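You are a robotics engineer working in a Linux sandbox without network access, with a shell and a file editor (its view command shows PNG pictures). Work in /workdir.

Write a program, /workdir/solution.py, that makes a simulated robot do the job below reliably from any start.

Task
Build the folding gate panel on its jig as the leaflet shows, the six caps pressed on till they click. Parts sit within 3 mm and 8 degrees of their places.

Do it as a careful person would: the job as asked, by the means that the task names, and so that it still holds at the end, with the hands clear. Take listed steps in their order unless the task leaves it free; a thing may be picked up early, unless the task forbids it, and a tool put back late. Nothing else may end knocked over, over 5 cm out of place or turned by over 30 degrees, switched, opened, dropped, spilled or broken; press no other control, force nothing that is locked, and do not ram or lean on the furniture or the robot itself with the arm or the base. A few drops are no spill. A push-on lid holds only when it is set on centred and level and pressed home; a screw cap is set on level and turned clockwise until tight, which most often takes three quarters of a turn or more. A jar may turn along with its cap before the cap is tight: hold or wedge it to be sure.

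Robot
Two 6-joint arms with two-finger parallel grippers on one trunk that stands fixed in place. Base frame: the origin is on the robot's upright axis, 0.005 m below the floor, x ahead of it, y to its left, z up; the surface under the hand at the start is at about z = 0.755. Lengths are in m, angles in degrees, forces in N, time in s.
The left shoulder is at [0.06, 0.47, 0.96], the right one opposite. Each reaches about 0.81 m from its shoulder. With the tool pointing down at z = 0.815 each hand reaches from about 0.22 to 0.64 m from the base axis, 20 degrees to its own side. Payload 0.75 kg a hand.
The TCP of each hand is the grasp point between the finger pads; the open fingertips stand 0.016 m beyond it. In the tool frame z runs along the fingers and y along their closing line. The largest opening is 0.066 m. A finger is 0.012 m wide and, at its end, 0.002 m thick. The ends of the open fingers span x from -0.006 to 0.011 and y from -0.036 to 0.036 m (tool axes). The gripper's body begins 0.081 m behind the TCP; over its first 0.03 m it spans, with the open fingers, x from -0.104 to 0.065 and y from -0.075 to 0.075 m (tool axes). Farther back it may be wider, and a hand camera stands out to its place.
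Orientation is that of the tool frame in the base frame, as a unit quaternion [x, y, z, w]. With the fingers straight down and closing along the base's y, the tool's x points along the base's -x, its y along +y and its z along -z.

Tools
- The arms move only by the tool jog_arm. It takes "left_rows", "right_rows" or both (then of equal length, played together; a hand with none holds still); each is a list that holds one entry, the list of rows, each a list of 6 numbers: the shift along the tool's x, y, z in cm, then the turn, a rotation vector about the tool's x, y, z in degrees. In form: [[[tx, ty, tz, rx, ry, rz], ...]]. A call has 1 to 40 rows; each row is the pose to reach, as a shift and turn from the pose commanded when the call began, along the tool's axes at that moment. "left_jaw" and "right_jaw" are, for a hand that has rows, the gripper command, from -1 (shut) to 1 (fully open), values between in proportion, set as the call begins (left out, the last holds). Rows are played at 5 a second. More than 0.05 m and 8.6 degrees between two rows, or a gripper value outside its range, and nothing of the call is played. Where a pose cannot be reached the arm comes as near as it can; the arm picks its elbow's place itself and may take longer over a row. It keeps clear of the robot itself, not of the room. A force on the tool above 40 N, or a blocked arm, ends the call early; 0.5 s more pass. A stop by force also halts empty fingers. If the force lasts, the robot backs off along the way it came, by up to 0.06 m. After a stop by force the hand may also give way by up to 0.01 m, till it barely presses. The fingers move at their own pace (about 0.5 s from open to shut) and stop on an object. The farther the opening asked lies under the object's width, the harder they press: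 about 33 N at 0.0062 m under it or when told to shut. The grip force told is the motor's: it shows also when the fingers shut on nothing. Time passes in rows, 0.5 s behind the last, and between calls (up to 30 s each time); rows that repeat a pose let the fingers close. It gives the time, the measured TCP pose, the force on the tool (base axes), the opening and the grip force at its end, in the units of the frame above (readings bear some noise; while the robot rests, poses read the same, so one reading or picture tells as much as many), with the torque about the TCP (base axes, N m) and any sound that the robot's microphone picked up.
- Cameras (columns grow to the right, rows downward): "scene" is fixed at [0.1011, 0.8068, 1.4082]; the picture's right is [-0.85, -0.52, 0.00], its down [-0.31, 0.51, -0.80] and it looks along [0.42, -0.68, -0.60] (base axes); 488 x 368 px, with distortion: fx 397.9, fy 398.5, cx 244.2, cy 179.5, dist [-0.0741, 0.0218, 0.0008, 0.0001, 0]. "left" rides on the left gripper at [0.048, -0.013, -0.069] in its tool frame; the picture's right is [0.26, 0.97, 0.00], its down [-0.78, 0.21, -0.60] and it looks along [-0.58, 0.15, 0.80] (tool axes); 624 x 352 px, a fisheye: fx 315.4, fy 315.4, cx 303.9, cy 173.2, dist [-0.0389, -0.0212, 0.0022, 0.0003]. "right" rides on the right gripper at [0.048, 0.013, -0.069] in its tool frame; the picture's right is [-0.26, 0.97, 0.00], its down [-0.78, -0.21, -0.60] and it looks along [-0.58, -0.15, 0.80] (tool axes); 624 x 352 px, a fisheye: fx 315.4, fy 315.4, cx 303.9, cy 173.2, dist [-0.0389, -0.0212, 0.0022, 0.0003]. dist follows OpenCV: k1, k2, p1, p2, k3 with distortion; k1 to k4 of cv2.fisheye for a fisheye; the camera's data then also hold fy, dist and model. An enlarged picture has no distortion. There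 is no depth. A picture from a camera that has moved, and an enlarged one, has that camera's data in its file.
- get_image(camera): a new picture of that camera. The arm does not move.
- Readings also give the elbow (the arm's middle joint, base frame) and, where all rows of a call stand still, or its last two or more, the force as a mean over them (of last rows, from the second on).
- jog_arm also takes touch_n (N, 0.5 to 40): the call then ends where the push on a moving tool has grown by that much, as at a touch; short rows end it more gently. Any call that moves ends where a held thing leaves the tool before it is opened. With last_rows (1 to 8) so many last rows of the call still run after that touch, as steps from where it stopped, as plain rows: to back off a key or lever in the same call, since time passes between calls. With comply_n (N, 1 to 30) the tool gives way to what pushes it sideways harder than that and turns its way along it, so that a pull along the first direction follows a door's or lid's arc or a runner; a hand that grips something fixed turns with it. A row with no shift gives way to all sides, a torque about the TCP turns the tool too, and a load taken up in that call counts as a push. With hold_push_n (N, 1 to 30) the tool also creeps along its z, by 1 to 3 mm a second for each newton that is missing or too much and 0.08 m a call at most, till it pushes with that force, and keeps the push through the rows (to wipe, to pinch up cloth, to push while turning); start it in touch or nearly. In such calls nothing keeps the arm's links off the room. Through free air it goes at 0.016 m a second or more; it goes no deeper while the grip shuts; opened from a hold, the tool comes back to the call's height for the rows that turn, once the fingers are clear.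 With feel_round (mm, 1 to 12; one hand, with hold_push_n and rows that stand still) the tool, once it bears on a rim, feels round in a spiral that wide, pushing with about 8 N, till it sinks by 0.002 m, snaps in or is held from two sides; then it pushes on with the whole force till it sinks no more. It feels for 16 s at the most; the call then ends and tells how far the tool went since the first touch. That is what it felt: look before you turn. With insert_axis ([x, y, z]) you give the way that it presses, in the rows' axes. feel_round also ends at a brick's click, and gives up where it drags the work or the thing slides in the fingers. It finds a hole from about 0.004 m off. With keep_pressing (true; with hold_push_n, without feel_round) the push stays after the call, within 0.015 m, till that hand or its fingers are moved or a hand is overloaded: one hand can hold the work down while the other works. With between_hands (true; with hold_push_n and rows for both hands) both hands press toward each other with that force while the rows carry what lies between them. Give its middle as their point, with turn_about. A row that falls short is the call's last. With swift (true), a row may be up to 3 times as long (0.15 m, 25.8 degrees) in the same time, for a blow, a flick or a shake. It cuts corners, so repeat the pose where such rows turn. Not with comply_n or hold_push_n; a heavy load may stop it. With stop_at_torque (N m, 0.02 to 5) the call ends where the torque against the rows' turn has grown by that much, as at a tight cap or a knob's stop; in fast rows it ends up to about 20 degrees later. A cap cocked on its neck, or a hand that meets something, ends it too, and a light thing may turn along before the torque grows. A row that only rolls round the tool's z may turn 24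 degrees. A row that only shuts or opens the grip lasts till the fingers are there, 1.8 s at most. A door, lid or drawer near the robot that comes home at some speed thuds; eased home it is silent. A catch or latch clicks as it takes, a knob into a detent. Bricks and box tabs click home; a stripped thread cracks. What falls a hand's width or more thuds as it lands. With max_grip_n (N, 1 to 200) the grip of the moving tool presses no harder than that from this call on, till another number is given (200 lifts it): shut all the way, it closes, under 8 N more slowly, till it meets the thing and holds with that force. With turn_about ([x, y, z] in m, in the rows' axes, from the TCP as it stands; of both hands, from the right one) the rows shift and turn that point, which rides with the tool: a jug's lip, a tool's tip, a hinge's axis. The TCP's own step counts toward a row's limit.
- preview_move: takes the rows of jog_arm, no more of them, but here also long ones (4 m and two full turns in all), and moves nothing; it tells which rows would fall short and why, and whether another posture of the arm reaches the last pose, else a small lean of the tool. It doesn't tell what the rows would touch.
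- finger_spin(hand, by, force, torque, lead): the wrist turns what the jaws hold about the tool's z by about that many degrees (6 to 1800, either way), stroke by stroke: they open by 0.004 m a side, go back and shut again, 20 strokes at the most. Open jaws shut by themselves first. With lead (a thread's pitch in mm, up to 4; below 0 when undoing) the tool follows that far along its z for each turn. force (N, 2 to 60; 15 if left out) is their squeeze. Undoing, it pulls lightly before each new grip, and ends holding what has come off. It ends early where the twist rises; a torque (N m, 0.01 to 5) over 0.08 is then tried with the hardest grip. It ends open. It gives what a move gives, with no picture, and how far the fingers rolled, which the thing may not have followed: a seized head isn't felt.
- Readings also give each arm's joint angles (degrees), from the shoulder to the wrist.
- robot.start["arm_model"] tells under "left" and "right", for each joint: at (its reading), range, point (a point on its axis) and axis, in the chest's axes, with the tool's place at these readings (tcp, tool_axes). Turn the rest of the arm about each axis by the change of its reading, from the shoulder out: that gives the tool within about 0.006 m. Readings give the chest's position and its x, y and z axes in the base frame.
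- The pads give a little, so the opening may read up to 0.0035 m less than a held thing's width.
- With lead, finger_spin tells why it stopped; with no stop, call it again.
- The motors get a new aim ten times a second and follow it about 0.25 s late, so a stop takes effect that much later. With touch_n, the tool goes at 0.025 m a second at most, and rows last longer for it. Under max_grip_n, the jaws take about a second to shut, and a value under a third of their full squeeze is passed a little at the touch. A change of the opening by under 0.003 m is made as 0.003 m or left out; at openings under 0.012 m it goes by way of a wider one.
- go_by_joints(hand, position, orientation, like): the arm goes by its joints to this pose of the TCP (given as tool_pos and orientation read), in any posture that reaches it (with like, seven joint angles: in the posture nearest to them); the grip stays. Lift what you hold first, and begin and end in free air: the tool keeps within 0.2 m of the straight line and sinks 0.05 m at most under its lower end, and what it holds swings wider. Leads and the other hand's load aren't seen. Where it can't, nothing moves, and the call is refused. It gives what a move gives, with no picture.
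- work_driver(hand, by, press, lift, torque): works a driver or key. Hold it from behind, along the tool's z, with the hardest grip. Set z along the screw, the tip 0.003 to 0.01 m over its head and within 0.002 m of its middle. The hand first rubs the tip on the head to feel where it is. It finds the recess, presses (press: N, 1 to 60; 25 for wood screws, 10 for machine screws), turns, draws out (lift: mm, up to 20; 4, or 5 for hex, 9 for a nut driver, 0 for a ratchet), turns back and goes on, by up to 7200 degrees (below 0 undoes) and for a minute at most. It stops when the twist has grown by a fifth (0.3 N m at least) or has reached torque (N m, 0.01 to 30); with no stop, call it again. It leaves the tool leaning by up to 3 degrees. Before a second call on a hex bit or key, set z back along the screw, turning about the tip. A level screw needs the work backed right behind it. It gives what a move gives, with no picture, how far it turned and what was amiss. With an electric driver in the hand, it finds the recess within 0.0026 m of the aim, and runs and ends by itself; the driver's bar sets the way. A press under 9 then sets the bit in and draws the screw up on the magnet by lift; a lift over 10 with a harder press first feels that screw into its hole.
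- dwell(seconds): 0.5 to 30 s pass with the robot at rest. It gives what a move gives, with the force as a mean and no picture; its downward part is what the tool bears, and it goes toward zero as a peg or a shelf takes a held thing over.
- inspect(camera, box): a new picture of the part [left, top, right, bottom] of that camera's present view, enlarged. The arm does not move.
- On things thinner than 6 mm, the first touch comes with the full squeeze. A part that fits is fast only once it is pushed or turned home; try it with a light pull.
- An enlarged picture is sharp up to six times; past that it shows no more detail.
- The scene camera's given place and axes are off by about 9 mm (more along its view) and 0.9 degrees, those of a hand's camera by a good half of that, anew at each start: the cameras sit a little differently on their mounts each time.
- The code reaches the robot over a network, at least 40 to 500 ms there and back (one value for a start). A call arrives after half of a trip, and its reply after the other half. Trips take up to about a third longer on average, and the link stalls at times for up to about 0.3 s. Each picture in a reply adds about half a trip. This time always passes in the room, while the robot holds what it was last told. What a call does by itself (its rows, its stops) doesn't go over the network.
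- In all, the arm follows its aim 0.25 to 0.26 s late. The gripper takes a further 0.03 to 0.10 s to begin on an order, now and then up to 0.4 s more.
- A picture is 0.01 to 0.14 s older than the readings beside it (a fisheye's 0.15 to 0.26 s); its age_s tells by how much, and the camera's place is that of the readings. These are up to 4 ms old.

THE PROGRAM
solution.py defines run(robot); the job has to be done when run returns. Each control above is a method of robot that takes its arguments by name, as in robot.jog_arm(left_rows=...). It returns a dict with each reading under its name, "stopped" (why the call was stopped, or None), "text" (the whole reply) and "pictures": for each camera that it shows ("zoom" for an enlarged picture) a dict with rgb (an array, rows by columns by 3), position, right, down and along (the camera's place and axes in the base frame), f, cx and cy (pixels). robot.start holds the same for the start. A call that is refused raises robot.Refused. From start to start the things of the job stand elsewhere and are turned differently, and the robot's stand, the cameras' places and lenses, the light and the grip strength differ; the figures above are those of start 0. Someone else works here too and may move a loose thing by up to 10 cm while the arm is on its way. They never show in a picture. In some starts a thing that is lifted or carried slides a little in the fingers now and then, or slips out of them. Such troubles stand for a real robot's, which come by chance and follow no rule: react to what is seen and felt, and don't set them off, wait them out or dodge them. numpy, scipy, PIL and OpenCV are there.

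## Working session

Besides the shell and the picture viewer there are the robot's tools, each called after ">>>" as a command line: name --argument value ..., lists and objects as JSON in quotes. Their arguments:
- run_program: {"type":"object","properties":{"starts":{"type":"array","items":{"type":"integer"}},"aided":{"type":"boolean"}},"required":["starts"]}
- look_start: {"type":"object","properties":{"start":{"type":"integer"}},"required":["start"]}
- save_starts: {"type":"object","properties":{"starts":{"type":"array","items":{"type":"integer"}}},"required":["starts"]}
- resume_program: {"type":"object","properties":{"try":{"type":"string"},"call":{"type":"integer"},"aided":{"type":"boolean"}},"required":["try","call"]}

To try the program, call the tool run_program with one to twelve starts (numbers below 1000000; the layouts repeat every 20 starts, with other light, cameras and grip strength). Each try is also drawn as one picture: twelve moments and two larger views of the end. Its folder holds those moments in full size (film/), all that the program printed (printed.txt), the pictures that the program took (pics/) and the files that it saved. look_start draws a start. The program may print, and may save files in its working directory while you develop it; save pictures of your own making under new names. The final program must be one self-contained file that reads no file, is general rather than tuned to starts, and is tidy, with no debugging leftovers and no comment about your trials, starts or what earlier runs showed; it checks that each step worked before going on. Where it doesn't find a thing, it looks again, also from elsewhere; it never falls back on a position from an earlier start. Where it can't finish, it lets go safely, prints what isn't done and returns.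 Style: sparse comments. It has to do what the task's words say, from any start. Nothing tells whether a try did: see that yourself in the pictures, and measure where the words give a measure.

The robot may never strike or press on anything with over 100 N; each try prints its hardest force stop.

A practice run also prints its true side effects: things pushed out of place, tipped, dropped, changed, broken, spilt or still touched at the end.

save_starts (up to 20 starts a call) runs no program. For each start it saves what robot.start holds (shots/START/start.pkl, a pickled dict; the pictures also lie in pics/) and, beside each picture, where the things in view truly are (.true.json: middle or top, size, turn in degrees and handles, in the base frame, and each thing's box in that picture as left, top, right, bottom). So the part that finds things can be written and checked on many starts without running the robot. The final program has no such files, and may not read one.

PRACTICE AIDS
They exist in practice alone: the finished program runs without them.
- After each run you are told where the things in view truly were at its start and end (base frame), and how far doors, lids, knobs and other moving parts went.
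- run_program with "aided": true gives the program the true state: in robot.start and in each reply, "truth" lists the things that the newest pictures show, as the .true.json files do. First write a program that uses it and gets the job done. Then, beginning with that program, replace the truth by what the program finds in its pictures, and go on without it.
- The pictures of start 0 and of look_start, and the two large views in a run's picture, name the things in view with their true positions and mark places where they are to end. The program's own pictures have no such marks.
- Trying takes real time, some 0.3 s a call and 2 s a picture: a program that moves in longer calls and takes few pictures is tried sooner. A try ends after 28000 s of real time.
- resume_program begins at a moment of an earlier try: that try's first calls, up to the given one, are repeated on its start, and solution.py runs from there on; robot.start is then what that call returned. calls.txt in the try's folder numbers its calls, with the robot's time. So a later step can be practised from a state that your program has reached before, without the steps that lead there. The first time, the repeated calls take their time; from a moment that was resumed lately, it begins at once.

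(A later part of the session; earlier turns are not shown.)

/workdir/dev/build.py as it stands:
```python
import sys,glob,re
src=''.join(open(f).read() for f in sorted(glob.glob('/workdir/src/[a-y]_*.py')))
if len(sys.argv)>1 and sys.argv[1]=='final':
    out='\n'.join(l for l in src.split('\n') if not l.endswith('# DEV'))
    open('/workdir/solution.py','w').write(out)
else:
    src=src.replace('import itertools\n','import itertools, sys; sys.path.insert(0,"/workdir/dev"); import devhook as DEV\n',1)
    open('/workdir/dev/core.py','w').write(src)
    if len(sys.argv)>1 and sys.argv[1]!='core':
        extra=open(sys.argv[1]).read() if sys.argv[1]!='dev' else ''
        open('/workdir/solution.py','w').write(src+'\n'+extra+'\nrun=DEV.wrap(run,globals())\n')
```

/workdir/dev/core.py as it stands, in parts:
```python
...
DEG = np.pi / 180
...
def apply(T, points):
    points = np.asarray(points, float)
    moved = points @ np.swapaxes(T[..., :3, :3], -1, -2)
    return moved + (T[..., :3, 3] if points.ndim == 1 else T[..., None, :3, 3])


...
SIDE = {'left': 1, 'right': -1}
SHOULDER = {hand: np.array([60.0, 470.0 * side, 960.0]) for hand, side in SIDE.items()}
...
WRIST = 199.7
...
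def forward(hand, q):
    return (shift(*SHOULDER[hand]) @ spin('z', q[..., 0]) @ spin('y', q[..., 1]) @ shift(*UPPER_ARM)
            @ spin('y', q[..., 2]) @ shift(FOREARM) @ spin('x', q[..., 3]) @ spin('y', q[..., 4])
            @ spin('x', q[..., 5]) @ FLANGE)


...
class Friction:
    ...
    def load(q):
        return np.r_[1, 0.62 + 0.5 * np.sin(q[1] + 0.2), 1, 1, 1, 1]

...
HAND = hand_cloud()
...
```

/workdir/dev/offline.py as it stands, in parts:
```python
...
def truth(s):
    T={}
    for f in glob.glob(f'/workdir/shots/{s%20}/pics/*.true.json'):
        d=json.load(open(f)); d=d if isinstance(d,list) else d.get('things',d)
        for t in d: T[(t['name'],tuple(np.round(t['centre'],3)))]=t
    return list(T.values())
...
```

```bash
cd /workdir && grep -v " look \| load match" runs/018_start7/dev.txt | cut -c1-150 | head -175
```

```text
[8 12s] fingers 0.99 89.0 [-0.43  5.67 -2.32] [170. 174. 163.]
[8 12s] jig [(np.float64(0.79), 283), (np.float64(0.05), 301), (np.float64(0.49), 289), (np.float64(0.08), 274)]
[14 27s] fingers 0.9 92.0 [ 0.64  4.11 12.48] [157. 164. 155.]
[14 27s] jig [(np.float64(0.91), 324), (np.float64(0.45), 274), (np.float64(0.08), 304), (np.float64(0.07), 306)]
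[39 84s] PLAN post left tilt 27 off 0 cost 3.1 rest [-62.5   35.    14.5    1.57]
[47 99s] TAKE miss [ 0.76 -0.36 -0.05] push 0.52
[55 110s]   guides
[59 115s] SETTLED [ 1.07  0.34  0.89  1.28  0.37 -0.69] play 0.00
[60 116s]   DOWN -0.5 [0.64 0.33 2.34 1.69 0.48 0.64] push 0.67
[65 123s] PUT 0.96/290 [-1.22  0.94 -0.52 -2.11  0.94 -0.19]
[65 123s] PLAN post right tilt 27 off 0 cost 0.0 
[80 150s] TAKE miss [0.41 1.6  1.78] push -0.61
[89 168s]   guides
[93 172s] SETTLED [-0.41 -0.16 -1.   -0.42  0.05  1.72] play 0.67
[94 174s]   DOWN 5.0 [ 0.06  0.81 -0.08 -0.07  1.84  1.87] push 1.0
[95 175s]   DOWN 1.5 [0.49 2.75 4.38 0.37 3.66 4.1 ] push 3.08
[97 175s] SEEN [ 0.8   2.28 -0.09  0.59  3.83 -1.08]
[104 183s] SETTLED [-0.67  0.22 -0.24 -0.68  0.26  0.03] play 0.09
[105 184s]   DOWN 5.0 [-0.03 -0.45 -0.64 -0.07 -0.18  0.6 ] push -0.14
[106 185s]   DOWN 1.5 [-0.26 -0.09 -0.64 -0.39  0.88  0.7 ] push 1.7
[108 185s] SEEN [-0.24 -0.35 -2.12 -0.32  0.76 -7.47]
[113 191s] SETTLED [ 0.19  0.01 -0.58  0.22 -0.21 -1.44] play 0.08
[114 192s]   DOWN 5.0 [-0.03 -0.12  0.83 -0.09  0.31  0.01] push 1.07
[115 193s]   DOWN 1.5 [-0.47  0.02  1.   -0.6   0.97  1.08] push 2.76
[117 193s] SEEN [-0.09 -0.42 -1.04 -0.21  1.03 -6.93]
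[122 198s] SETTLED [-0.3  -0.1  -1.52 -0.21 -0.72 -1.3 ] play 0.02
[123 199s]   DOWN 5.0 [ 0.29  0.18 -1.8   0.34 -0.14 -1.89] push 0.39
[124 201s]   DOWN 1.5 [ 0.34  0.13  0.98  0.39 -0.19  0.99] push -0.11
[126 201s] SEEN [ 0.49 -0.24 -4.09  0.49 -0.25 -3.77]
[127 202s]   DOWN -0.5 [ 0.43 -0.21  0.49  0.32  0.66  1.22] push -0.15
[132 207s] PUT 0.91/192 [-0.32  0.08 -1.04  0.17  0.07  0.07]
[132 207s] DONE post ((-1, 0),)
[132 207s] PLAN post left tilt 27 off 0 cost 0.0 
[140 222s] TROUBLE the post is not where it should be
[148 237s] PLAN post left tilt 27 off 0 cost 0.0 
[158 251s] TAKE miss [ 0.01 -0.89 -0.37] push -5.61
[166 261s]   guides
[170 265s] SETTLED [ 0.43 -0.04 -0.48  0.46 -0.24  0.63] play 0.07
[171 267s]   DOWN 5.0 [ 0.24  0.5  -1.84  0.34 -0.13 -0.05] push -0.13
[172 268s]   DOWN 1.5 [ 0.7   0.27 -1.35  0.75 -0.08  0.01] push -0.44
[174 268s] SEEN [-0.45 -0.03 -5.3  -0.42 -0.25 -5.39]
[175 269s]   DOWN -0.5 [-0.15 -0.22  0.58 -0.11 -0.45  0.25] push -0.18
[180 276s] PUT 0.90/249 [-0.36  0.12 -0.21 -0.4   0.12 -0.96]
[180 276s] DONE post ((1, 0),)
[180 276s] PLAN post left tilt 27 off 0 cost 0.0 
[189 286s] TAKE miss [-0.1   0.27 -0.2 ] push -1.07
[197 300s]   guides
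[210 317s] SETTLED [-0.35 -1.49  0.58 -0.52 -0.3  -1.35] play 0.00
[211 318s]   DOWN 5.0 [ 0.84 -1.24  2.63  0.6   0.35  0.45] push 1.65
[212 320s]   DOWN 1.5 [ 0.6  -1.01  4.66  0.7  -1.81  2.84] push 8.38
[214 320s] SEEN [ 0.97 -1.01 -0.54  0.94 -0.81 -1.59]
[220 326s] SETTLED [-0.01 -0.01 -0.46 -0.07  0.43 -0.57] play 0.27
[221 327s]   DOWN 5.0 [-0.05 -0.32  0.11 -0.23  0.96 -0.31] push -0.12
[222 328s]   DOWN 1.5 [-0.2  -0.15  0.51 -0.33  0.75 -0.01] push -0.08
[224 328s] SEEN [-0.41 -0.33 -4.43 -0.55  0.62 -5.01]
[225 330s]   DOWN -0.5 [-0.23 -0.75  1.23 -0.26 -0.55  0.68] push 2.12
[230 337s] PUT 0.89/236 [-0.18 -0.2  -1.14 -0.35 -0.2   0.04]
[230 337s] DONE post ((0, 0),)
[230 337s] PLAN spacer left tilt 27 off 0 cost 0.4 
[239 353s] TAKE miss [0.07 0.05 0.16] push 0.02
[247 363s]   guides [-124.83    0.34]
[251 368s] SETTLED [ 0.31 -0.22 -1.16] play 0.00
[252 369s]   DOWN 15.5 [ 0.26 -0.28  0.48] push 0.75
[253 370s]   DOWN 12.0 [ 0.68 -0.67  0.94] push 0.72
[255 370s] SEEN [ 0.69 -0.59 -3.91]
[256 372s]   DOWN 4.9 [ 0.91 -1.09  0.51] push 0.97
[261 379s] PUT 0.65/78 [0.15 0.06 0.  ]
[261 379s] DONE spacer ((-1, 1),)
[261 379s] PLAN spacer left tilt 27 off 0 cost 0.4 
[270 395s] TAKE miss [-0.54 -0.79  0.35] push 0.07
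[278 402s]   guides [124.58   0.12]
[283 408s] SETTLED [-0.53 -0.44 -0.28] play 0.07
[284 409s]   DOWN 15.5 [ 0.18 -0.33  0.45] push 0.3
[285 410s]   DOWN 12.0 [-0.3   0.25 -0.2 ] push 0.35
[287 410s] SEEN [-0.64  0.1  -5.21]
[288 412s]   DOWN 4.8 [ 0.14 -0.16  0.26] push 1.64
[293 419s] PUT 0.61/84 [0.25 0.01 0.  ]
[293 419s] DONE spacer ((1, -1),)
[293 419s] PLAN riveted slat right tilt 27 off 0 cost 0.8 
[306 440s] TAKE miss [-0.59 -0.34 -0.43] push -0.24
[314 451s]   guides [-125.19   -0.33] [-0.5   0.15]
[327 468s] SETTLED [-0.58 -1.23 -1.15  0.07 -0.01 -2.56] play 0.08
[328 469s]   DOWN 15.5 [-0.21 -0.05  0.36  0.13  0.61 -1.31] push -0.8
[329 470s]   DOWN 12.0 [-0.73 -0.55 -0.52 -0.46 -0.04 -2.25] push -0.11
[331 470s] SEEN [-0.46 -0.45 -5.73 -0.44 -0.4  -6.8 ]
[332 472s]   DOWN 5.5 [-0.92  0.59  0.9  -1.08  0.3  -0.23] push 0.38
[333 473s]   DOWN -0.5 [-0.32  1.53  3.06 -0.5   1.21  1.7 ] push -0.12
[338 478s] PUT 0.88/251 [ 0.45  0.41 -1.09  0.94  0.4   0.53]
[338 478s] DONE riveted slat ((-1, -1), (0, 1))
[338 478s] PLAN riveted slat right tilt 45 off -24 cost 4.8 rest [ 93.75 -35.    28.5    1.18]
[346 490s] TAKE miss [-0.07  0.11 -0.36] push 0.24
[355 509s]   guides
[359 514s] SETTLED [-1.06  1.1   1.35  0.93  0.59  1.54] play 0.00
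[360 515s]   DOWN -0.5 [0.65 0.91 1.04 1.61 0.67 1.17] push 0.38
[365 520s] PUT 0.96/286 [-1.08 -0.94 -0.92 -1.59 -0.94 -0.1 ]
[365 520s] PLAN riveted slat left tilt 20 off 0 cost 0.3 
[375 540s] TAKE miss [ 0.07 -0.32 -0.24] push -0.42
[384 558s]   guides [-0.2   0.41] [124.53   0.  ]
[393 569s] SETTLED [ 0.07 -0.48 -0.11  0.11 -0.41 -1.21] play 0.07
[394 570s]   DOWN 15.5 [ 0.86 -1.54  1.43  0.87 -1.51  0.29] push -0.06
[395 572s]   DOWN 12.0 [ 1.72 -2.65  3.    1.91 -2.27  5.67] push 1.5
[397 572s] SEEN [ 1.51 -2.6  -0.97  1.53 -2.57 -0.37]
[404 580s] SETTLED [ 0.12 -0.12  0.19  0.09 -0.18 -0.74] play 0.28
[405 581s]   DOWN 15.5 [ 0.59 -0.86  0.23  0.35 -1.31 -0.1 ] push 0.47
[406 583s]   DOWN 12.0 [ 0.66 -0.88  1.45  0.56 -1.07  0.67] push 2.62
[408 583s] SEEN [ 0.12 -0.88 -5.68  0.05 -0.95 -2.43]
[413 590s] PUT 0.86/252 [-0.22 -0.08 -0.8   0.7  -0.1   2.11]
[413 590s] DONE riveted slat ((0, -1), (1, 1))
[413 590s] PLAN plain slat right tilt 27 off 24 cost 1.2 
[422 606s] TAKE miss [0.09 0.15 0.32] push -3.87
[431 622s]   guides [-124.63    0.31] [-0.2   0.47]
[438 630s] SETTLED [ 0.14  0.07  1.53 -0.    0.21 -0.49] play 0.01
[439 632s]   DOWN 11.5 [-0.19 -0.18  0.02 -0.3  -0.1  -2.65] push -0.11
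[440 633s]   DOWN 8.0 [0.42 0.5  1.81 0.59 0.31 0.19] push 0.43
[442 633s] SEEN [ 0.25  0.51 -2.91  0.45  0.3  -4.68]
[443 634s]   DOWN 5.5 [0.54 0.54 1.55 0.43 0.65 1.29] push 0.18
[444 636s]   DOWN -0.5 [0.35 0.23 0.21 0.23 0.35 0.16] push 0.4
[449 641s] PUT 0.95/224 [ 0.37 -0.22 -0.78  0.45 -0.22 -0.64]
[449 641s] DONE plain slat ((-1, 1), (0, -1))
[449 641s] PLAN plain slat right tilt 35 off -24 cost 1.2 
[458 652s] TAKE miss [ 0.29 -0.23  0.22] push -0.13
[466 660s]   guides [0.24 0.25] [124.21  -0.18]
[470 664s] SETTLED [-0.03 -0.28 -1.07 -0.01 -0.3  -0.1 ] play 0.00
[471 665s]   DOWN 11.5 [ 0.26  0.18 -1.74  0.11  0.35  0.02] push 0.16
[472 666s]   DOWN 8.0 [ 0.66 -0.01  0.21  0.42  0.25  1.83] push 0.21
[474 666s] SEEN [ 0.83  0.15 -4.57  0.54  0.46 -3.21]
[475 668s]   DOWN 5.5 [ 0.95 -0.05  0.45  0.76  0.16  1.96] push 0.47
[476 670s]   DOWN -0.5 [ 0.98  0.03 -0.37  0.59  0.45  1.01] push 1.33
[481 675s] PUT 0.91/209 [-0.16  0.35 -0.94  0.1   0.35 -0.95]
[481 675s] DONE plain slat ((0, 1), (1, -1))
[481 675s] PLAN spacer left tilt 40 off 0 cost 0.9 
[495 699s] TAKE miss [ 0.8  -1.04 -0.54] push -0.25
[503 708s]   guides [-124.27   -0.02]
[512 719s] SETTLED [ 0.17 -0.49  0.61] play 0.45
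[513 720s]   DOWN 11.5 [ 0.14 -0.28  0.26] push 0.73
[514 722s]   DOWN 8.0 [ 0.5  -1.19  3.23] push 2.19
[516 722s] SEEN [ 0.34 -1.34 -1.88]
[526 733s] SETTLED [ 0.25 -0.11 -0.3 ] play 0.24
[527 735s]   DOWN 11.5 [ 0.83 -1.02  1.58] push 0.76
[528 736s]   DOWN 8.0 [ 1.84 -2.62  4.83] push 1.54
[530 736s] SEEN [ 1.55 -2.24  0.01]
[535 741s] SETTLED [-0.5   0.02  0.37] play 0.00
[536 742s]   DOWN 11.5 [-0.   -1.22  0.81] push 1.08
[537 743s]   DOWN 8.0 [ 0.52 -3.09  4.8 ] push 3.31
[539 743s] SEEN [ 0.41 -2.16 -0.45]
[550 757s] SETTLED [ 0.83 -0.03  0.12] play 0.00
[551 758s]   DOWN 11.5 [0.71 0.01 0.4 ] push 0.53
[552 759s]   DOWN 8.0 [ 1.32  0.13 -0.51] push 0.43
[554 759s] SEEN [ 1.06  0.14 -5.31]
[555 761s]   DOWN 3.6 [ 1.48 -0.49  1.52] push 0.99
[560 767s] PUT 0.79/67 [ 0.34 -0.7   0.  ]
[560 767s] DONE spacer ((-1, -1),)
[560 767s] PLAN spacer left tilt 27 off 0 cost 0.4 
[571 789s] TAKE miss [-0.2  -0.95  0.11] push -0.48
[579 798s]   guides [124.36  -0.23]
[583 802s] SETTLED [-0.14 -0.21 -0.33] play 0.01
[584 804s]   DOWN 11.5 [-0.31 -0.11 -0.21] push 0.23
[585 805s]   DOWN 8.0 [-0.04 -0.18 -0.17] push 0.02
[587 805s] SEEN [-0.1  -0.22 -5.4 ]
[588 807s]   DOWN 4.8 [-0.24  0.51 -0.25] push 0.04
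[593 813s] PUT 0.78/72 [0.14 0.48 0.  ]
[593 813s] DONE spacer ((1, 1),)
[593 813s] PLAN cap right tilt 27 off 0 cost 0.0 
[605 830s] TAKE miss [-0.75  0.7  -0.4 ] push -3.63
[613 840s]   guides [-125.22   -0.05]
[618 846s] SETTLED [ 0.42 -0.59 -0.37] play 0.07
[619 848s]   DOWN 7.5 [-0.8   0.84  0.27] push 0.62
[620 849s]   DOWN 4.0 [0.01 0.85 3.36] push 3.48
[622 849s] SEEN [ 0.61  1.21 -1.25]
[633 861s] SETTLED [ 0.36  0.66 -0.39] play 0.00
[634 863s]   DOWN 7.5 [0.22 0.52 1.38] push 0.11
[635 864s]   DOWN 4.0 [0.82 1.43 4.19] push 3.64
[637 864s] SEEN [ 0.93  1.53 -0.74]
[647 875s] SETTLED [-0.48  0.58 -0.24] play 0.00
[648 876s]   DOWN 7.5 [0.24 1.02 0.97] push 0.81
```

```bash
cd /workdir && grep -v " look \| load match" runs/018_start19/dev.txt | cut -c1-190 | sed -n '150,200p'; echo; grep -v " look \| load match" runs/018_start7/dev.txt | cut -c1-190 | sed -n '175,200p'
```

```text
[577 912s] SEEN [ 0.56  0.64 -2.52]
[578 914s]   DOWN 2.0 [ 0.29 -0.04  2.12] push 0.53
[579 915s]   DOWN 0.0 [0.39 0.13 2.34] push 1.85
[580 917s] PRESS 4 [0.5  0.17 2.07] 4.52 [0.09, -0.29, 8.11] 14.6 [-0.02  0.12 -0.44]
[581 918s] PRESS 8 [ 0.3  -0.57  1.16] 8.63 [2.01, 1.6, 12.96] 14.5 [-0.06 -0.26 -0.33]
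[582 920s] PRESS 12 [-0.09 -1.28 -0.57] 12.83 [-2.25, -0.49, 17.03] 14.5 [-0.21 -0.7  -0.92]
[583 921s] PRESS 16 [-0.68 -2.89 -3.63] 15.49 [-0.34, 1.07, 19.66] 14.5 [-0.37 -1.4  -1.31]
[584 923s] PRESS 20 [-0.45 -2.94 -3.92] 23.41 [2.67, 1.5, 28.96] 14.5 [-0.46 -1.32 -1.42]
[585 924s] PRESS 24 [-0.31 -3.23 -4.1 ] 26.13 [-5.99, -1.98, 31.28] 14.6 [-0.57 -1.51 -2.  ]
[586 926s] STOPPED stopped in row 4 (right hand): the force on the tool passed its limit at 47 N (the readings are from after the stop); the commanded pose is now the me
[586 926s] TROUBLE the right arm was stopped: stopped in row 4 (right hand): the force on the tool passed its limit at 47 N (the readings are from after the stop); the commanded pose is now 
[586 926s] REFUSED jog_arm row 1 steps farther than a row can; nothing moved

[648 876s]   DOWN 7.5 [0.24 1.02 0.97] push 0.81
[649 878s]   DOWN 4.0 [1.04 2.61 4.16] push 5.21
[651 878s] SEEN [ 0.64  1.89 -1.08]
[656 883s] SETTLED [ 0.57  0.32 -0.69] play 0.00
[657 884s]   DOWN 7.5 [0.47 0.51 1.67] push 0.1
[658 885s]   DOWN 4.0 [1.76 0.26 2.06] push 0.71
[660 885s] SEEN [ 1.85  0.87 -2.91]
[661 887s]   DOWN 2.0 [ 1.09 -0.13  0.78] push -0.66
[662 888s]   DOWN 0.0 [1.37 0.24 2.35] push 0.67
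[663 890s] PRESS 4 [ 1.02 -0.27  1.79] 4.69 [-4.05, -6.17, 7.78] 14.3 [ 0.1  -0.16 -0.04]
[664 891s] SOUND heard snap
[664 891s] PRESS 8 [ 0.89 -0.14  0.45] 8.38 [1.8, 1.29, 12.4] 14.3 [ 0.23 -0.25  0.58]
[665 892s] PRESS 12 [ 0.65 -0.41  0.38] 12.79 [2.79, 2.76, 17.63] 14.3 [ 0.27 -0.41  0.92]
[666 894s] PRESS 16 [ 0.53 -0.41  0.11] 17.13 [5.53, 3.85, 21.82] 14.3 [ 0.5  -0.61  1.24]
[667 895s] PRESS 20 [ 0.07 -0.49 -0.26] 19.69 [3.84, 1.02, 24.97] 14.3 [ 0.73 -0.93  1.99]
[668 897s] PRESS 24 [-0.21 -0.58 -0.51] 22.97 [14.19, 14.79, 29.39] 14.3 [ 0.85 -1.07  2.53]
[669 898s] PRESS 28 [-6.31 -1.35 -4.23] 28.81 [8.63, 8.89, 35.39] 13.8 [ 0.44 -2.45  2.79]
[670 900s] STOPPED stopped in row 3 (right hand): the force on the tool passed its limit at 40 N (the readings are from after the stop); the commanded pose is now the me
[670 900s] TROUBLE the right arm was stopped: stopped in row 3 (right hand): the force on the tool passed its limit at 40 N (the readings are from after the stop); the commanded pose is now 
[672 904s] STOPPED stopped in row 7 (right hand): the held thing left the tool; the commanded pose is now the measured one
[672 904s] TROUBLE the right arm was stopped: stopped in row 7 (right hand): the held thing left the tool; the commanded pose is now the measured one
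[689 931s] PLAN cap right tilt 27 off 0 cost 0.0 
[692 936s] TROUBLE the cap is not where it should be
[730 994s] TROUBLE not all are to be seen of: cap
[731 997s] TROUBLE the right arm cannot get there
[732 997s] TROUBLE the right arm cannot get there
```

```bash
cd /workdir && tail -3 runs/018_start19/printed.txt runs/018_start7/printed.txt 2>/dev/null | cut -c1-200; for r in 018_start19 018_start7 018_start10; do tail -n 1 runs/$r/printed.txt; done; cat dev/colours.py; cut -c1-170 runs/018_start10/dev.txt | head -40
```

```text
real 1246 s cpu 45 s
real 1401 s cpu 58 s
real 429 s cpu 40 s
import sys; sys.path.insert(0,'/workdir/dev')
from replay import *
NAMES='TABLE WALNUT PLY GREEN STEEL ZINC BRASS BLACK'.split()
def samples(run,step=3):
    R=Run(run); S={}
    for c in list(R.looks)[::step]:
        B,cam=R.scene(c); v=R.views(c)[-1]; px=np.stack(np.meshgrid(*[np.arange(8,616,3.)]*2),-1)
        d,st,ow=[x.reshape(px.shape[:2]) for x in cast(B,cam,v.rays(px.reshape(-1,2)))]; col=v.colours(px)
        ok=np.array([b.match>.7 for b in B]+[False])[ow]
        for s in range(1,8):
            m=cv2.erode(((st==s)&ok).astype(np.uint8),np.ones((2,2)) if s in(BRASS,) else np.ones((3,3)))>0
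            if m.sum()>8: S.setdefault(s,[]).append(np.median(col[m],0))
    return S
if __name__=='__main__':
    np.set_printoptions(precision=3)
    SS=[samples(r,1 if r.endswith('t10') else 4) for r in sys.argv[1:]]
    for s in range(1,8):
        print(NAMES[s],tint(COLOURS[s]),tint(GLARING[s]))
        for S in SS:
            if s in S: t=tint(np.array(S[s])); print('    ',len(t),np.median(S[s],0).round(),*np.percentile(t,[5,50,95],axis=0))
[8 13s] fingers 0.94 90.0 [ 2.52 -0.21 -1.64] [162. 170. 161.]
[8 13s] jig [(np.float64(0.88), 259), (np.float64(0.12), 277), (np.float64(0.35), 288), (np.float64(0.06), 273)]
[8 13s] look r reach 3 match 229/259 cam [-0.03  0.03  0.    0.    0.   -0.  ]
[14 29s] fingers 0.98 95.0 [ 5.08 -3.32  3.18] [169. 172. 163.]
[14 29s] jig [(np.float64(0.91), 291), (np.float64(0.91), 291), (np.float64(0.06), 297), (np.float64(0.05), 292)]
[14 29s] look l reach 3 match 266/291 cam [ 0.03 -0.03 -0.03 -0.01 -0.    0.  ]
[17 35s] look l reach 13 match 216/251 cam [-0.86 -5.68  0.53 -0.47  0.4   0.21]
[21 46s] look r reach 12 match 277/318 cam [ 1.3   7.34 -2.45  0.41  0.28 -0.3 ]
[25 55s] look l reach 8 match 825/886 cam [-0.18 -0.82 -0.15  0.07 -0.04 -0.08]
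[30 72s] look r reach 11 match 1143/1243 cam [ 0.31  0.3   0.21 -0.2   0.52  0.17]
[34 80s] look l reach 8 match 728/784 cam [-0.08 -1.17 -0.23 -0.16 -0.03 -0.08]
[38 95s] look r reach 8 match 1327/1489 cam [ 1.   -0.16  0.36 -0.09  0.09  0.03]
[42 107s] look l reach 8 match 833/911 cam [-0.03 -0.27 -0.25  0.12 -0.09  0.16]
[45 117s] look l reach 8 match 876/974 cam [-0.59  0.35 -0.24 -0.07  0.03 -0.12]
[49 129s] look l reach 8 match 893/1026 cam [ 0.94 -0.39 -0.32 -0.06 -0.22  0.03]
[52 133s] look l reach 8 match 305/333 cam [-0.15 -0.78 -0.1  -0.01  0.11  0.08]
[53 135s] TROUBLE the left arm cannot get there
[56 138s] look l reach 8 match 848/983 cam [-0.32  0.48  0.12  0.02  0.14 -0.04]
[60 150s] look l reach 8 match 775/845 cam [-0.12 -0.76 -0.11  0.01 -0.06 -0.02]
[64 162s] look l reach 8 match 886/974 cam [ 0.2  -0.03  0.06  0.01 -0.02  0.04]
[68 173s] look l reach 8 match 874/976 cam [-0.21  0.63 -0.06 -0.01 -0.01 -0.07]
[72 185s] look l reach 8 match 884/1022 cam [ 0.83 -0.01 -0.38  0.01 -0.2  -0.02]
[75 189s] look l reach 8 match 295/322 cam [-0.33 -0.45 -0.29 -0.02  0.08  0.15]
[76 191s] TROUBLE the left arm cannot get there
[79 194s] look l reach 8 match 839/965 cam [-0.69  0.55  0.31 -0.02  0.13 -0.03]
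[83 206s] look l reach 8 match 772/851 cam [ 0.04 -0.61 -0.3  -0.05 -0.02 -0.09]
[87 218s] look l reach 8 match 893/983 cam [ 0.03  0.05  0.11 -0.   -0.1   0.06]
[90 228s] look l reach 8 match 877/984 cam [-0.15  0.73 -0.2  -0.01  0.06 -0.09]
[94 240s] look l reach 8 match 893/1023 cam [ 0.42 -0.07 -0.18 -0.07 -0.12 -0.03]
[97 244s] look l reach 8 match 309/334 cam [-0.31 -0.43 -0.2  -0.    0.07  0.15]
[98 246s] TROUBLE the left arm cannot get there
[101 248s] look l reach 8 match 849/966 cam [-0.37  0.45  0.49 -0.01  0.04  0.01]
[105 261s] look l reach 8 match 750/836 cam [-0.07 -0.91 -0.38  0.02 -0.07 -0.14]
[109 273s] look l reach 8 match 885/970 cam [ 0.38 -0.11 -0.06  0.06 -0.07  0.09]
[113 284s] look l reach 8 match 883/985 cam [-0.35  0.62 -0.02 -0.09  0.01 -0.04]
[117 296s] look l reach 8 match 887/1016 cam [ 0.34 -0.14 -0.64 -0.06 -0.14 -0.06]
[120 300s] look l reach 8 match 304/332 cam [-0.37 -0.49  0.36 -0.06  0.07  0.12]
[121 302s] TROUBLE the left arm cannot get there
[124 304s] look l reach 8 match 844/969 cam [-0.28  0.73  0.21  0.05 -0.   -0.03]
[128 317s] look l reach 8 match 777/843 cam [ 0.01 -0.77 -0.4  -0.08  0.02 -0.05]
```

```bash
cd /workdir && python dev/build.py && time python dev/colours.py 018_start19 018_start7 018_start10 008_start10 2>&1 | tail -40
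```

```text
Traceback (most recent call last):
  File "/workdir/dev/colours.py", line 16, in <module>
    SS=[samples(r,1 if r.endswith('t10') else 4) for r in sys.argv[1:]]
        ~~~~~~~^^^^^^^^^^^^^^^^^^^^^^^^^^^^^^^^^
  File "/workdir/dev/colours.py", line 5, in samples
    R=Run(run); S={}
  File "/workdir/dev/replay.py", line 6, in __init__
    s.L,s.E=DEV.load(run); s.looks={c:k for c,n,k in s.E if n=='look'}
            ~~~~~~~~^^^^^
  File "/workdir/dev/devhook.py", line 44, in load
    L,E=pickle.load(open(d+'/log.pkl','rb')); files=sorted(glob.glob(d+'/pics/*_zoom.png'),key=lambda f:int(os.path.basename(f).split('_')[0])); it=iter(files)
    ^^^
ValueError: too many values to unpack (expected 2)
real	0m13.077s
user	0m24.549s
sys	0m0.682s
```

```bash
cd /workdir && time python dev/colours.py 018_start19 018_start7 018_start10 2>&1 | tail -40
```

```text
WALNUT [0.151 0.049 0.459] [0.136 0.048 0.481]
     24 [65. 52. 43.] [0.076 0.037 0.455] [0.095 0.053 0.469] [0.109 0.067 0.497]
     22 [73. 60. 52.] [0.07  0.031 0.466] [0.082 0.043 0.48 ] [0.096 0.056 0.505]
     42 [64. 51. 41.] [0.086 0.047 0.453] [0.095 0.055 0.467] [0.113 0.066 0.494]
PLY [0.117 0.104 0.513] [0.117 0.104 0.513]
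     19 [111.  94.  74.] [0.066 0.062 0.456] [0.072 0.068 0.515] [0.076 0.079 0.534]
     27 [101.  85.  67.] [0.06  0.058 0.463] [0.07  0.065 0.506] [0.077 0.077 0.53 ]
     51 [112.  97.  76.] [0.059 0.065 0.496] [0.066 0.068 0.516] [0.07  0.07  0.527]
GREEN [-0.368  0.417  0.493] [-0.163  0.194  0.548]
     23 [ 64. 129.  32.] [-0.366  0.246  0.442] [-0.326  0.368  0.497] [-0.24   0.431  0.519]
     28 [ 59. 119.  33.] [-0.347  0.234  0.42 ] [-0.326  0.356  0.49 ] [-0.238  0.385  0.521]
     48 [ 68. 137.  34.] [-0.343  0.306  0.472] [-0.339  0.388  0.502] [-0.288  0.396  0.516]
STEEL [-0.008 -0.026  0.515] [-0.005 -0.011  0.567]
     23 [87. 98. 90.] [-0.213 -0.036  0.48 ] [-0.021  0.017  0.509] [0.089 0.271 0.572]
     23 [86. 99. 92.] [-0.194 -0.027  0.486] [-0.017 -0.006  0.512] [0.015 0.257 0.594]
     42 [ 80. 102.  71.] [-0.225  0.032  0.487] [-0.101  0.115  0.505] [-0.053  0.276  0.522]
ZINC [-0.028 -0.017  0.554] [-0.028 -0.017  0.554]
     15 [110. 119. 127.] [-0.033 -0.027  0.484] [-0.03  -0.021  0.535] [-0.028 -0.006  0.55 ]
     15 [ 99. 108. 116.] [-0.038 -0.026  0.476] [-0.034 -0.023  0.526] [-0.029 -0.012  0.554]
     2 [107. 117. 126.] [-0.034 -0.023  0.531] [-0.034 -0.023  0.533] [-0.034 -0.023  0.535]
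BRASS [0.186 0.247 0.49 ] [0.073 0.14  0.565]
     19 [76. 59. 24.] [0.108 0.171 0.43 ] [0.13  0.189 0.469] [0.144 0.214 0.495]
     18 [68. 53. 24.] [0.099 0.159 0.436] [0.116 0.18  0.462] [0.124 0.197 0.492]
     46 [84. 66. 30.] [0.106 0.158 0.465] [0.116 0.174 0.479] [0.124 0.178 0.518]
BLACK [-0.014 -0.032  0.41 ] [-0.008 -0.036  0.461]
     4 [36. 37. 40.] [-0.012 -0.028  0.42 ] [-0.009 -0.021  0.442] [ 0.    -0.014  0.453]
     3 [29. 30. 32.] [-0.019 -0.02   0.393] [-0.013 -0.018  0.427] [-0.012 -0.     0.433]
     2 [30. 32. 35.] [-0.02  -0.024  0.431] [-0.02  -0.024  0.431] [-0.02  -0.024  0.432]
real	0m12.777s
user	0m24.290s
sys	0m0.679s
```

```bash
cd /workdir && python - <<'E'
import sys; sys.path.insert(0,'dev')
from replay import *
def qof(r,h):
    j,s=r[h+'_joint angles'],-SIDE[h]; return np.array([s*j[0],j[1],j[3]-90,s*j[4],j[5],s*j[6]])*DEG
L,E=DEV.load('018_start10')
for c in (50,53,54):
    r=L[c][2]; q=qof(r,'left'); T=forward('left',q); P=apply(T,HAND)-SHOULDER['left']; rr=norm(P[:,:2],axis=1); k=rr.argmin()
    print(c,q/DEG,T[:3,3],'wrist',apply(T,[0,0,-WRIST]),'min r',rr[k],P[k])
print(L[53][2]['text'][:900])
for run in('018_start19','018_start7'):
    L,E=DEV.load(run)
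    for h in SIDE:
        Q=np.array([qof(r,h) for n,k,r in L if r and n=='jog_arm']); T=forward(h,Q); P=apply(T,HAND)-SHOULDER[h]
        print(run,h,Q.min(0)/DEG,Q.max(0)/DEG,norm(P[...,:2],axis=-1).min(),norm(apply(T,HAND)[...,:2],axis=-1).min())
E
```

```text
50 [ -38.2  -30.7   71.2  -26.5   15.  -148.7] [236.55 301.73 893.08] wrist [ 159.15  391.98 1053.52] min r 78.5600211245091 [ 53.3  -57.71 -36.72]
53 [ -33.8  -34.7   72.3  -23.9   18.  -150.3] [238.81 320.21 896.92] wrist [ 156.28  405.55 1057.5 ] min r 67.82247115158275 [ 49.77 -46.08 -32.8 ]
54 [  -3.2  -10.2   56.2  -55.5   20.5 -103.5] [371.62 394.85 887.93] wrist [ 273.55  458.06 1050.  ] min r 157.0526260884025 [156.03 -17.92  94.87]
time_s: 135.2
left_tool_pos: [0.2385, 0.3202, 0.8967]
left_orientation: [0.884, -0.347, 0.284, 0.13]
left_wrist_force: [6.7, -6.0, -1.9]
left_ft_torque: [-0.14, -0.15, 0.14]
left_gripper_width: 0.066
left_grip_force: 0.2
left_joint angles: [33.8, -34.7, 0.0, 162.3, 23.9, 18.0, 150.3]
left_elbow: [-0.0408, 0.5379, 1.241]
left hand out of reach, approached as far as the arm can: row 1 (row 1: the arm would meet the robot's body; short by 0.012 m and 2.0 degrees)
right_tool_pos: [0.3504, -0.4681, 1.0799]
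right_orientation: [-0.627, 0.774, -0.053, 0.067]
right_wrist_force: [1.3, 0.3, -4.4]
right_ft_torque: [-0.05, -0.28, -0.04]
right_gripper_width: 0.066
right_grip_force: 0.0
right_joint angles: [0.3, -19.3, 0.0, 106.7, 0.0, 82.9, -77.7]
right_elbow: [0.0169, -0.4702, 1.2629]
left joints allow a turn about the tool's z of: [0.0, 0.0]
chest position: [-0.0001, -0.0001, 0.9599]
chest axes: [[1
018_start19 left [ -66.4  -23.9  -35.8  -45.    18.1 -148.9] [  0.4  56.4  55.3  56.4  89.6 159.5] 155.67369852254086 189.80050157123435
018_start19 right [  -2.   -20.4  -43.4 -114.6   15.2 -166.8] [ 63.9  59.8  44.9  54.9  96.2 137.8] 164.3259163131702 212.421525025091
018_start7 left [ -75.5  -39.7  -43.6  -54.6   17.4 -142.2] [  8.1  62.7  71.8 133.6  98.9 168.2] 63.39924349679564 174.11391873651561
018_start7 right [ -16.   -40.4  -50.4 -123.5   14.2 -170.1] [ 66.1  63.9  73.6  45.   99.9 134.5] 53.344379811075065 195.0493752514694
```

```bash
cd /workdir && python - <<'E'
import sys; sys.path.insert(0,'dev')
from offline import *
for n in range(20):
    T=truth(n); o=[]
    for key in('jig','post','spacer','slat','cap'):
        P=np.array([t['centre'][:2] for t in T if t['name'].endswith(key)])*1000
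        if len(P): 
            d=np.min([norm(P-SHOULDER[h][:2],axis=1) for h in SIDE],0)
            o.append('%s (%4.0f,%4.0f) r%3.0f-%3.0f'%(key[:4],*P.mean(0),d.min(),d.max())+(' y%4.0f'%[t['yaw'] for t in T if t['name'].endswith(key)][0] if key in('jig','post','slat') else ''))
    print('%2d'%n,' | '.join(o))
E
```

```text
 0 jig ( 495,  57) r600-600 y   5 | post ( 495, 425) r412-466 y -62 | spac ( 546, 330) r446-574 | slat ( 561,-212) r546-587 y -82 | cap ( 528,-331) r419-549
 1 jig ( 451,-649) r430-430 y-146 | post ( 764,-447) r672-739 y-133 | spac ( 691,-526) r565-707 | slat ( 278,-866) r441-471 y-137 | cap ( 162,-879) r348-512
 2 jig ( 493, -83) r581-581 y 168 | post ( 542, 263) r513-540 y -97 | spac ( 499, 160) r486-592 | slat ( 458,-368) r384-445 y-105 | cap ( 410,-470) r267-441
 3 jig ( 533,   7) r662-662 y -84 | post ( 485, 359) r439-444 y-102 | spac ( 463, 253) r373-544 | slat ( 540,-263) r507-545 y -84 | cap ( 492,-363) r368-529
 4 jig ( 495,-225) r499-499 y-179 | post ( 605, 119) r644-655 y-117 | spac ( 556,  22) r582-733 | slat ( 471,-479) r407-423 y -99 | cap ( 431,-598) r316-516
 5 jig ( 436,   0) r602-602 y -20 | post ( 435, 346) r381-415 y -87 | spac ( 442, 238) r376-524 | slat ( 448,-270) r414-466 y -88 | cap ( 383,-390) r268-421
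 6 jig ( 523,  59) r619-619 y -80 | post ( 498, 439) r432-450 y-105 | spac ( 470, 335) r342-522 | slat ( 550,-196) r541-587 y -83 | cap ( 522,-318) r425-549
 7 jig ( 423,  53) r553-553 y -79 | post ( 322, 393) r250-302 y -73 | spac ( 354, 290) r293-410 | slat ( 454,-216) r450-496 y -79 | cap ( 402,-319) r335-452
 8 jig ( 412,   3) r585-585 y -87 | post ( 339, 367) r284-318 y -89 | spac ( 341, 258) r286-426 | slat ( 406,-267) r377-433 y -87 | cap ( 341,-381) r226-379
 9 jig ( 448, -36) r582-582 y -91 | post ( 409, 315) r375-394 y-103 | spac ( 386, 210) r339-499 | slat ( 422,-306) r375-428 y -91 | cap ( 360,-385) r260-384
10 jig ( 440,  24) r586-586 y -86 | post ( 426, 389) r375-380 y-105 | spac ( 398, 284) r299-474 | slat ( 440,-246) r417-471 y -86 | cap ( 407,-353) r298-451
11 jig ( 525,  83) r605-605 y -78 | post ( 438, 395) r370-406 y -79 | spac ( 458, 289) r368-514 | slat ( 562,-185) r562-598 y -78 | cap ( 549,-315) r449-581
12 jig ( 469, -76) r568-568 y  -3 | post ( 491, 247) r466-509 y -91 | spac ( 490, 138) r474-617 | slat ( 478,-330) r420-470 y -95 | cap ( 422,-441) r296-412
13 jig ( 530,  30) r644-644 y -83 | post ( 482, 374) r408-461 y -69 | spac ( 521, 273) r441-569 | slat ( 542,-240) r517-557 y -83 | cap ( 529,-343) r414-583
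14 jig ( 474, -94) r559-559 y -93 | post ( 443, 250) r411-474 y -79 | spac ( 464, 144) r466-580 | slat ( 429,-370) r374-400 y -87 | cap ( 391,-488) r271-396
15 jig ( 516, -39) r627-627 y  14 | post ( 562, 333) r499-545 y -77 | spac ( 586, 228) r512-653 | slat ( 527,-294) r482-523 y -89 | cap ( 476,-377) r379-494
16 jig ( 453,  30) r590-590 y -81 | post ( 374, 368) r312-353 y -82 | spac ( 388, 261) r326-461 | slat ( 475,-240) r457-499 y -81 | cap ( 449,-352) r343-469
17 jig ( 428, -27) r576-576 y -93 | post ( 429, 307) r380-431 y -81 | spac ( 445, 200) r410-539 | slat ( 396,-296) r352-412 y -93 | cap ( 341,-413) r207-400
18 jig ( 463, -25) r600-600 y -87 | post ( 454, 348) r389-440 y -74 | spac ( 398, 219) r421-421 | slat ( 459,-296) r419-460 y -87 | cap ( 465,-414) r288-515
19 jig ( 453,  21) r597-597 y -85 | post ( 401, 349) r336-391 y -74 | spac ( 430, 246) r377-498 | slat ( 456,-249) r432-482 y -85 | cap ( 443,-356) r301-469
```

```bash
cd /workdir && ls runs/018_start7/film | head -20; python - <<'E'
import cv2,glob,numpy as np
f=sorted(glob.glob('/workdir/runs/018_start7/film/*'))
ims=[cv2.imread(x) for x in (f[-1],f[-2])]
print([i.shape for i in ims])
cv2.imwrite('/tmp/l.png',np.hstack([cv2.resize(i,(640,480)) for i in ims]))
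E
```

```text
00_0s.png
01_47s.png
02_84s.png
03_110s.png
04_168s.png
05_243s.png
06_335s.png
07_463s.png
08_637s.png
09_747s.png
10_873s.png
11_999s.png
[(400, 640, 3), (400, 640, 3)]
```

View /tmp/l.png

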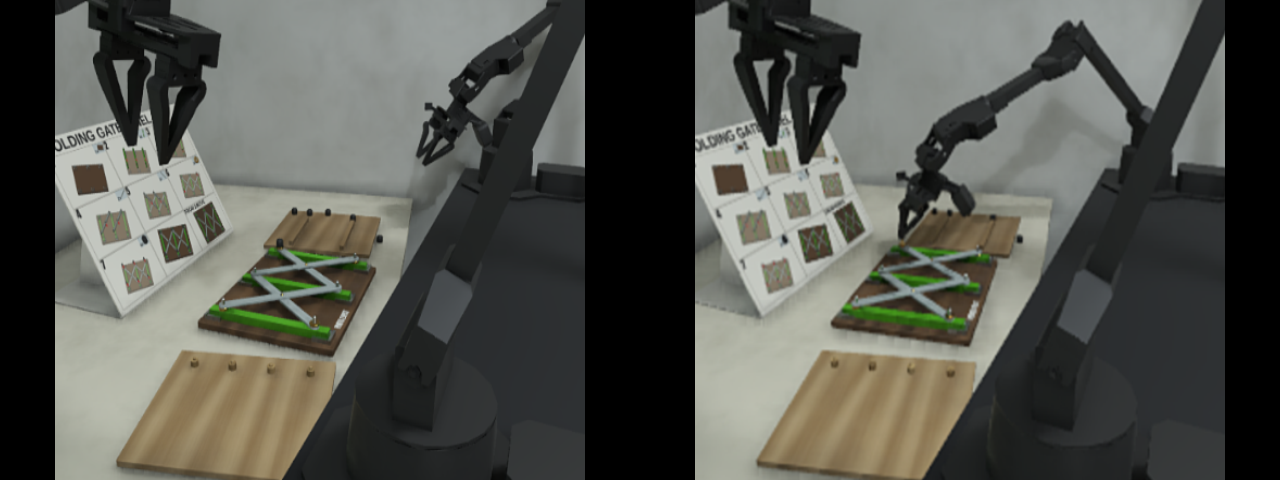

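```bash
cd /workdir && python - <<'E'
import pickle,numpy as np,cv2
np.set_printoptions(precision=3,suppress=True)
p=pickle.load(open('shots/7/start.pkl','rb'))['pictures']['scene']
K=np.array([[p['f'],0,p['cx']],[0,p['fy'],p['cy']],[0,0,1]]);R=np.c_[p['right'],p['down'],p['along']]
print(p['position'])
for name,(u,v),zs in[('edge1',(285,478),(.8,.83)),('edge2',(465,170),(.8,.83)),('table corner',(411,200),(.755,)),('table edge',(402,275),(.755,))]:
    n=cv2.undistortPoints(np.array([[[(u-55)*488/530,v*368/480]]]),K,np.array(p['dist']))[0,0];d=R@np.r_[n,1]
    print(name,[np.array(p['position'])+d*(z-p['position'][2])/d[2] for z in zs])
E
```

```text
[-0.006  0.853  1.175]
edge1 [array([0.189, 0.501, 0.8  ]), array([0.173, 0.529, 0.83 ])]
edge2 [array([ 0.181, -0.609,  0.8  ]), array([ 0.166, -0.492,  0.83 ])]
table corner [array([ 0.298, -0.45 ,  0.755])]
table edge [array([ 0.213, -0.043,  0.755])]
```

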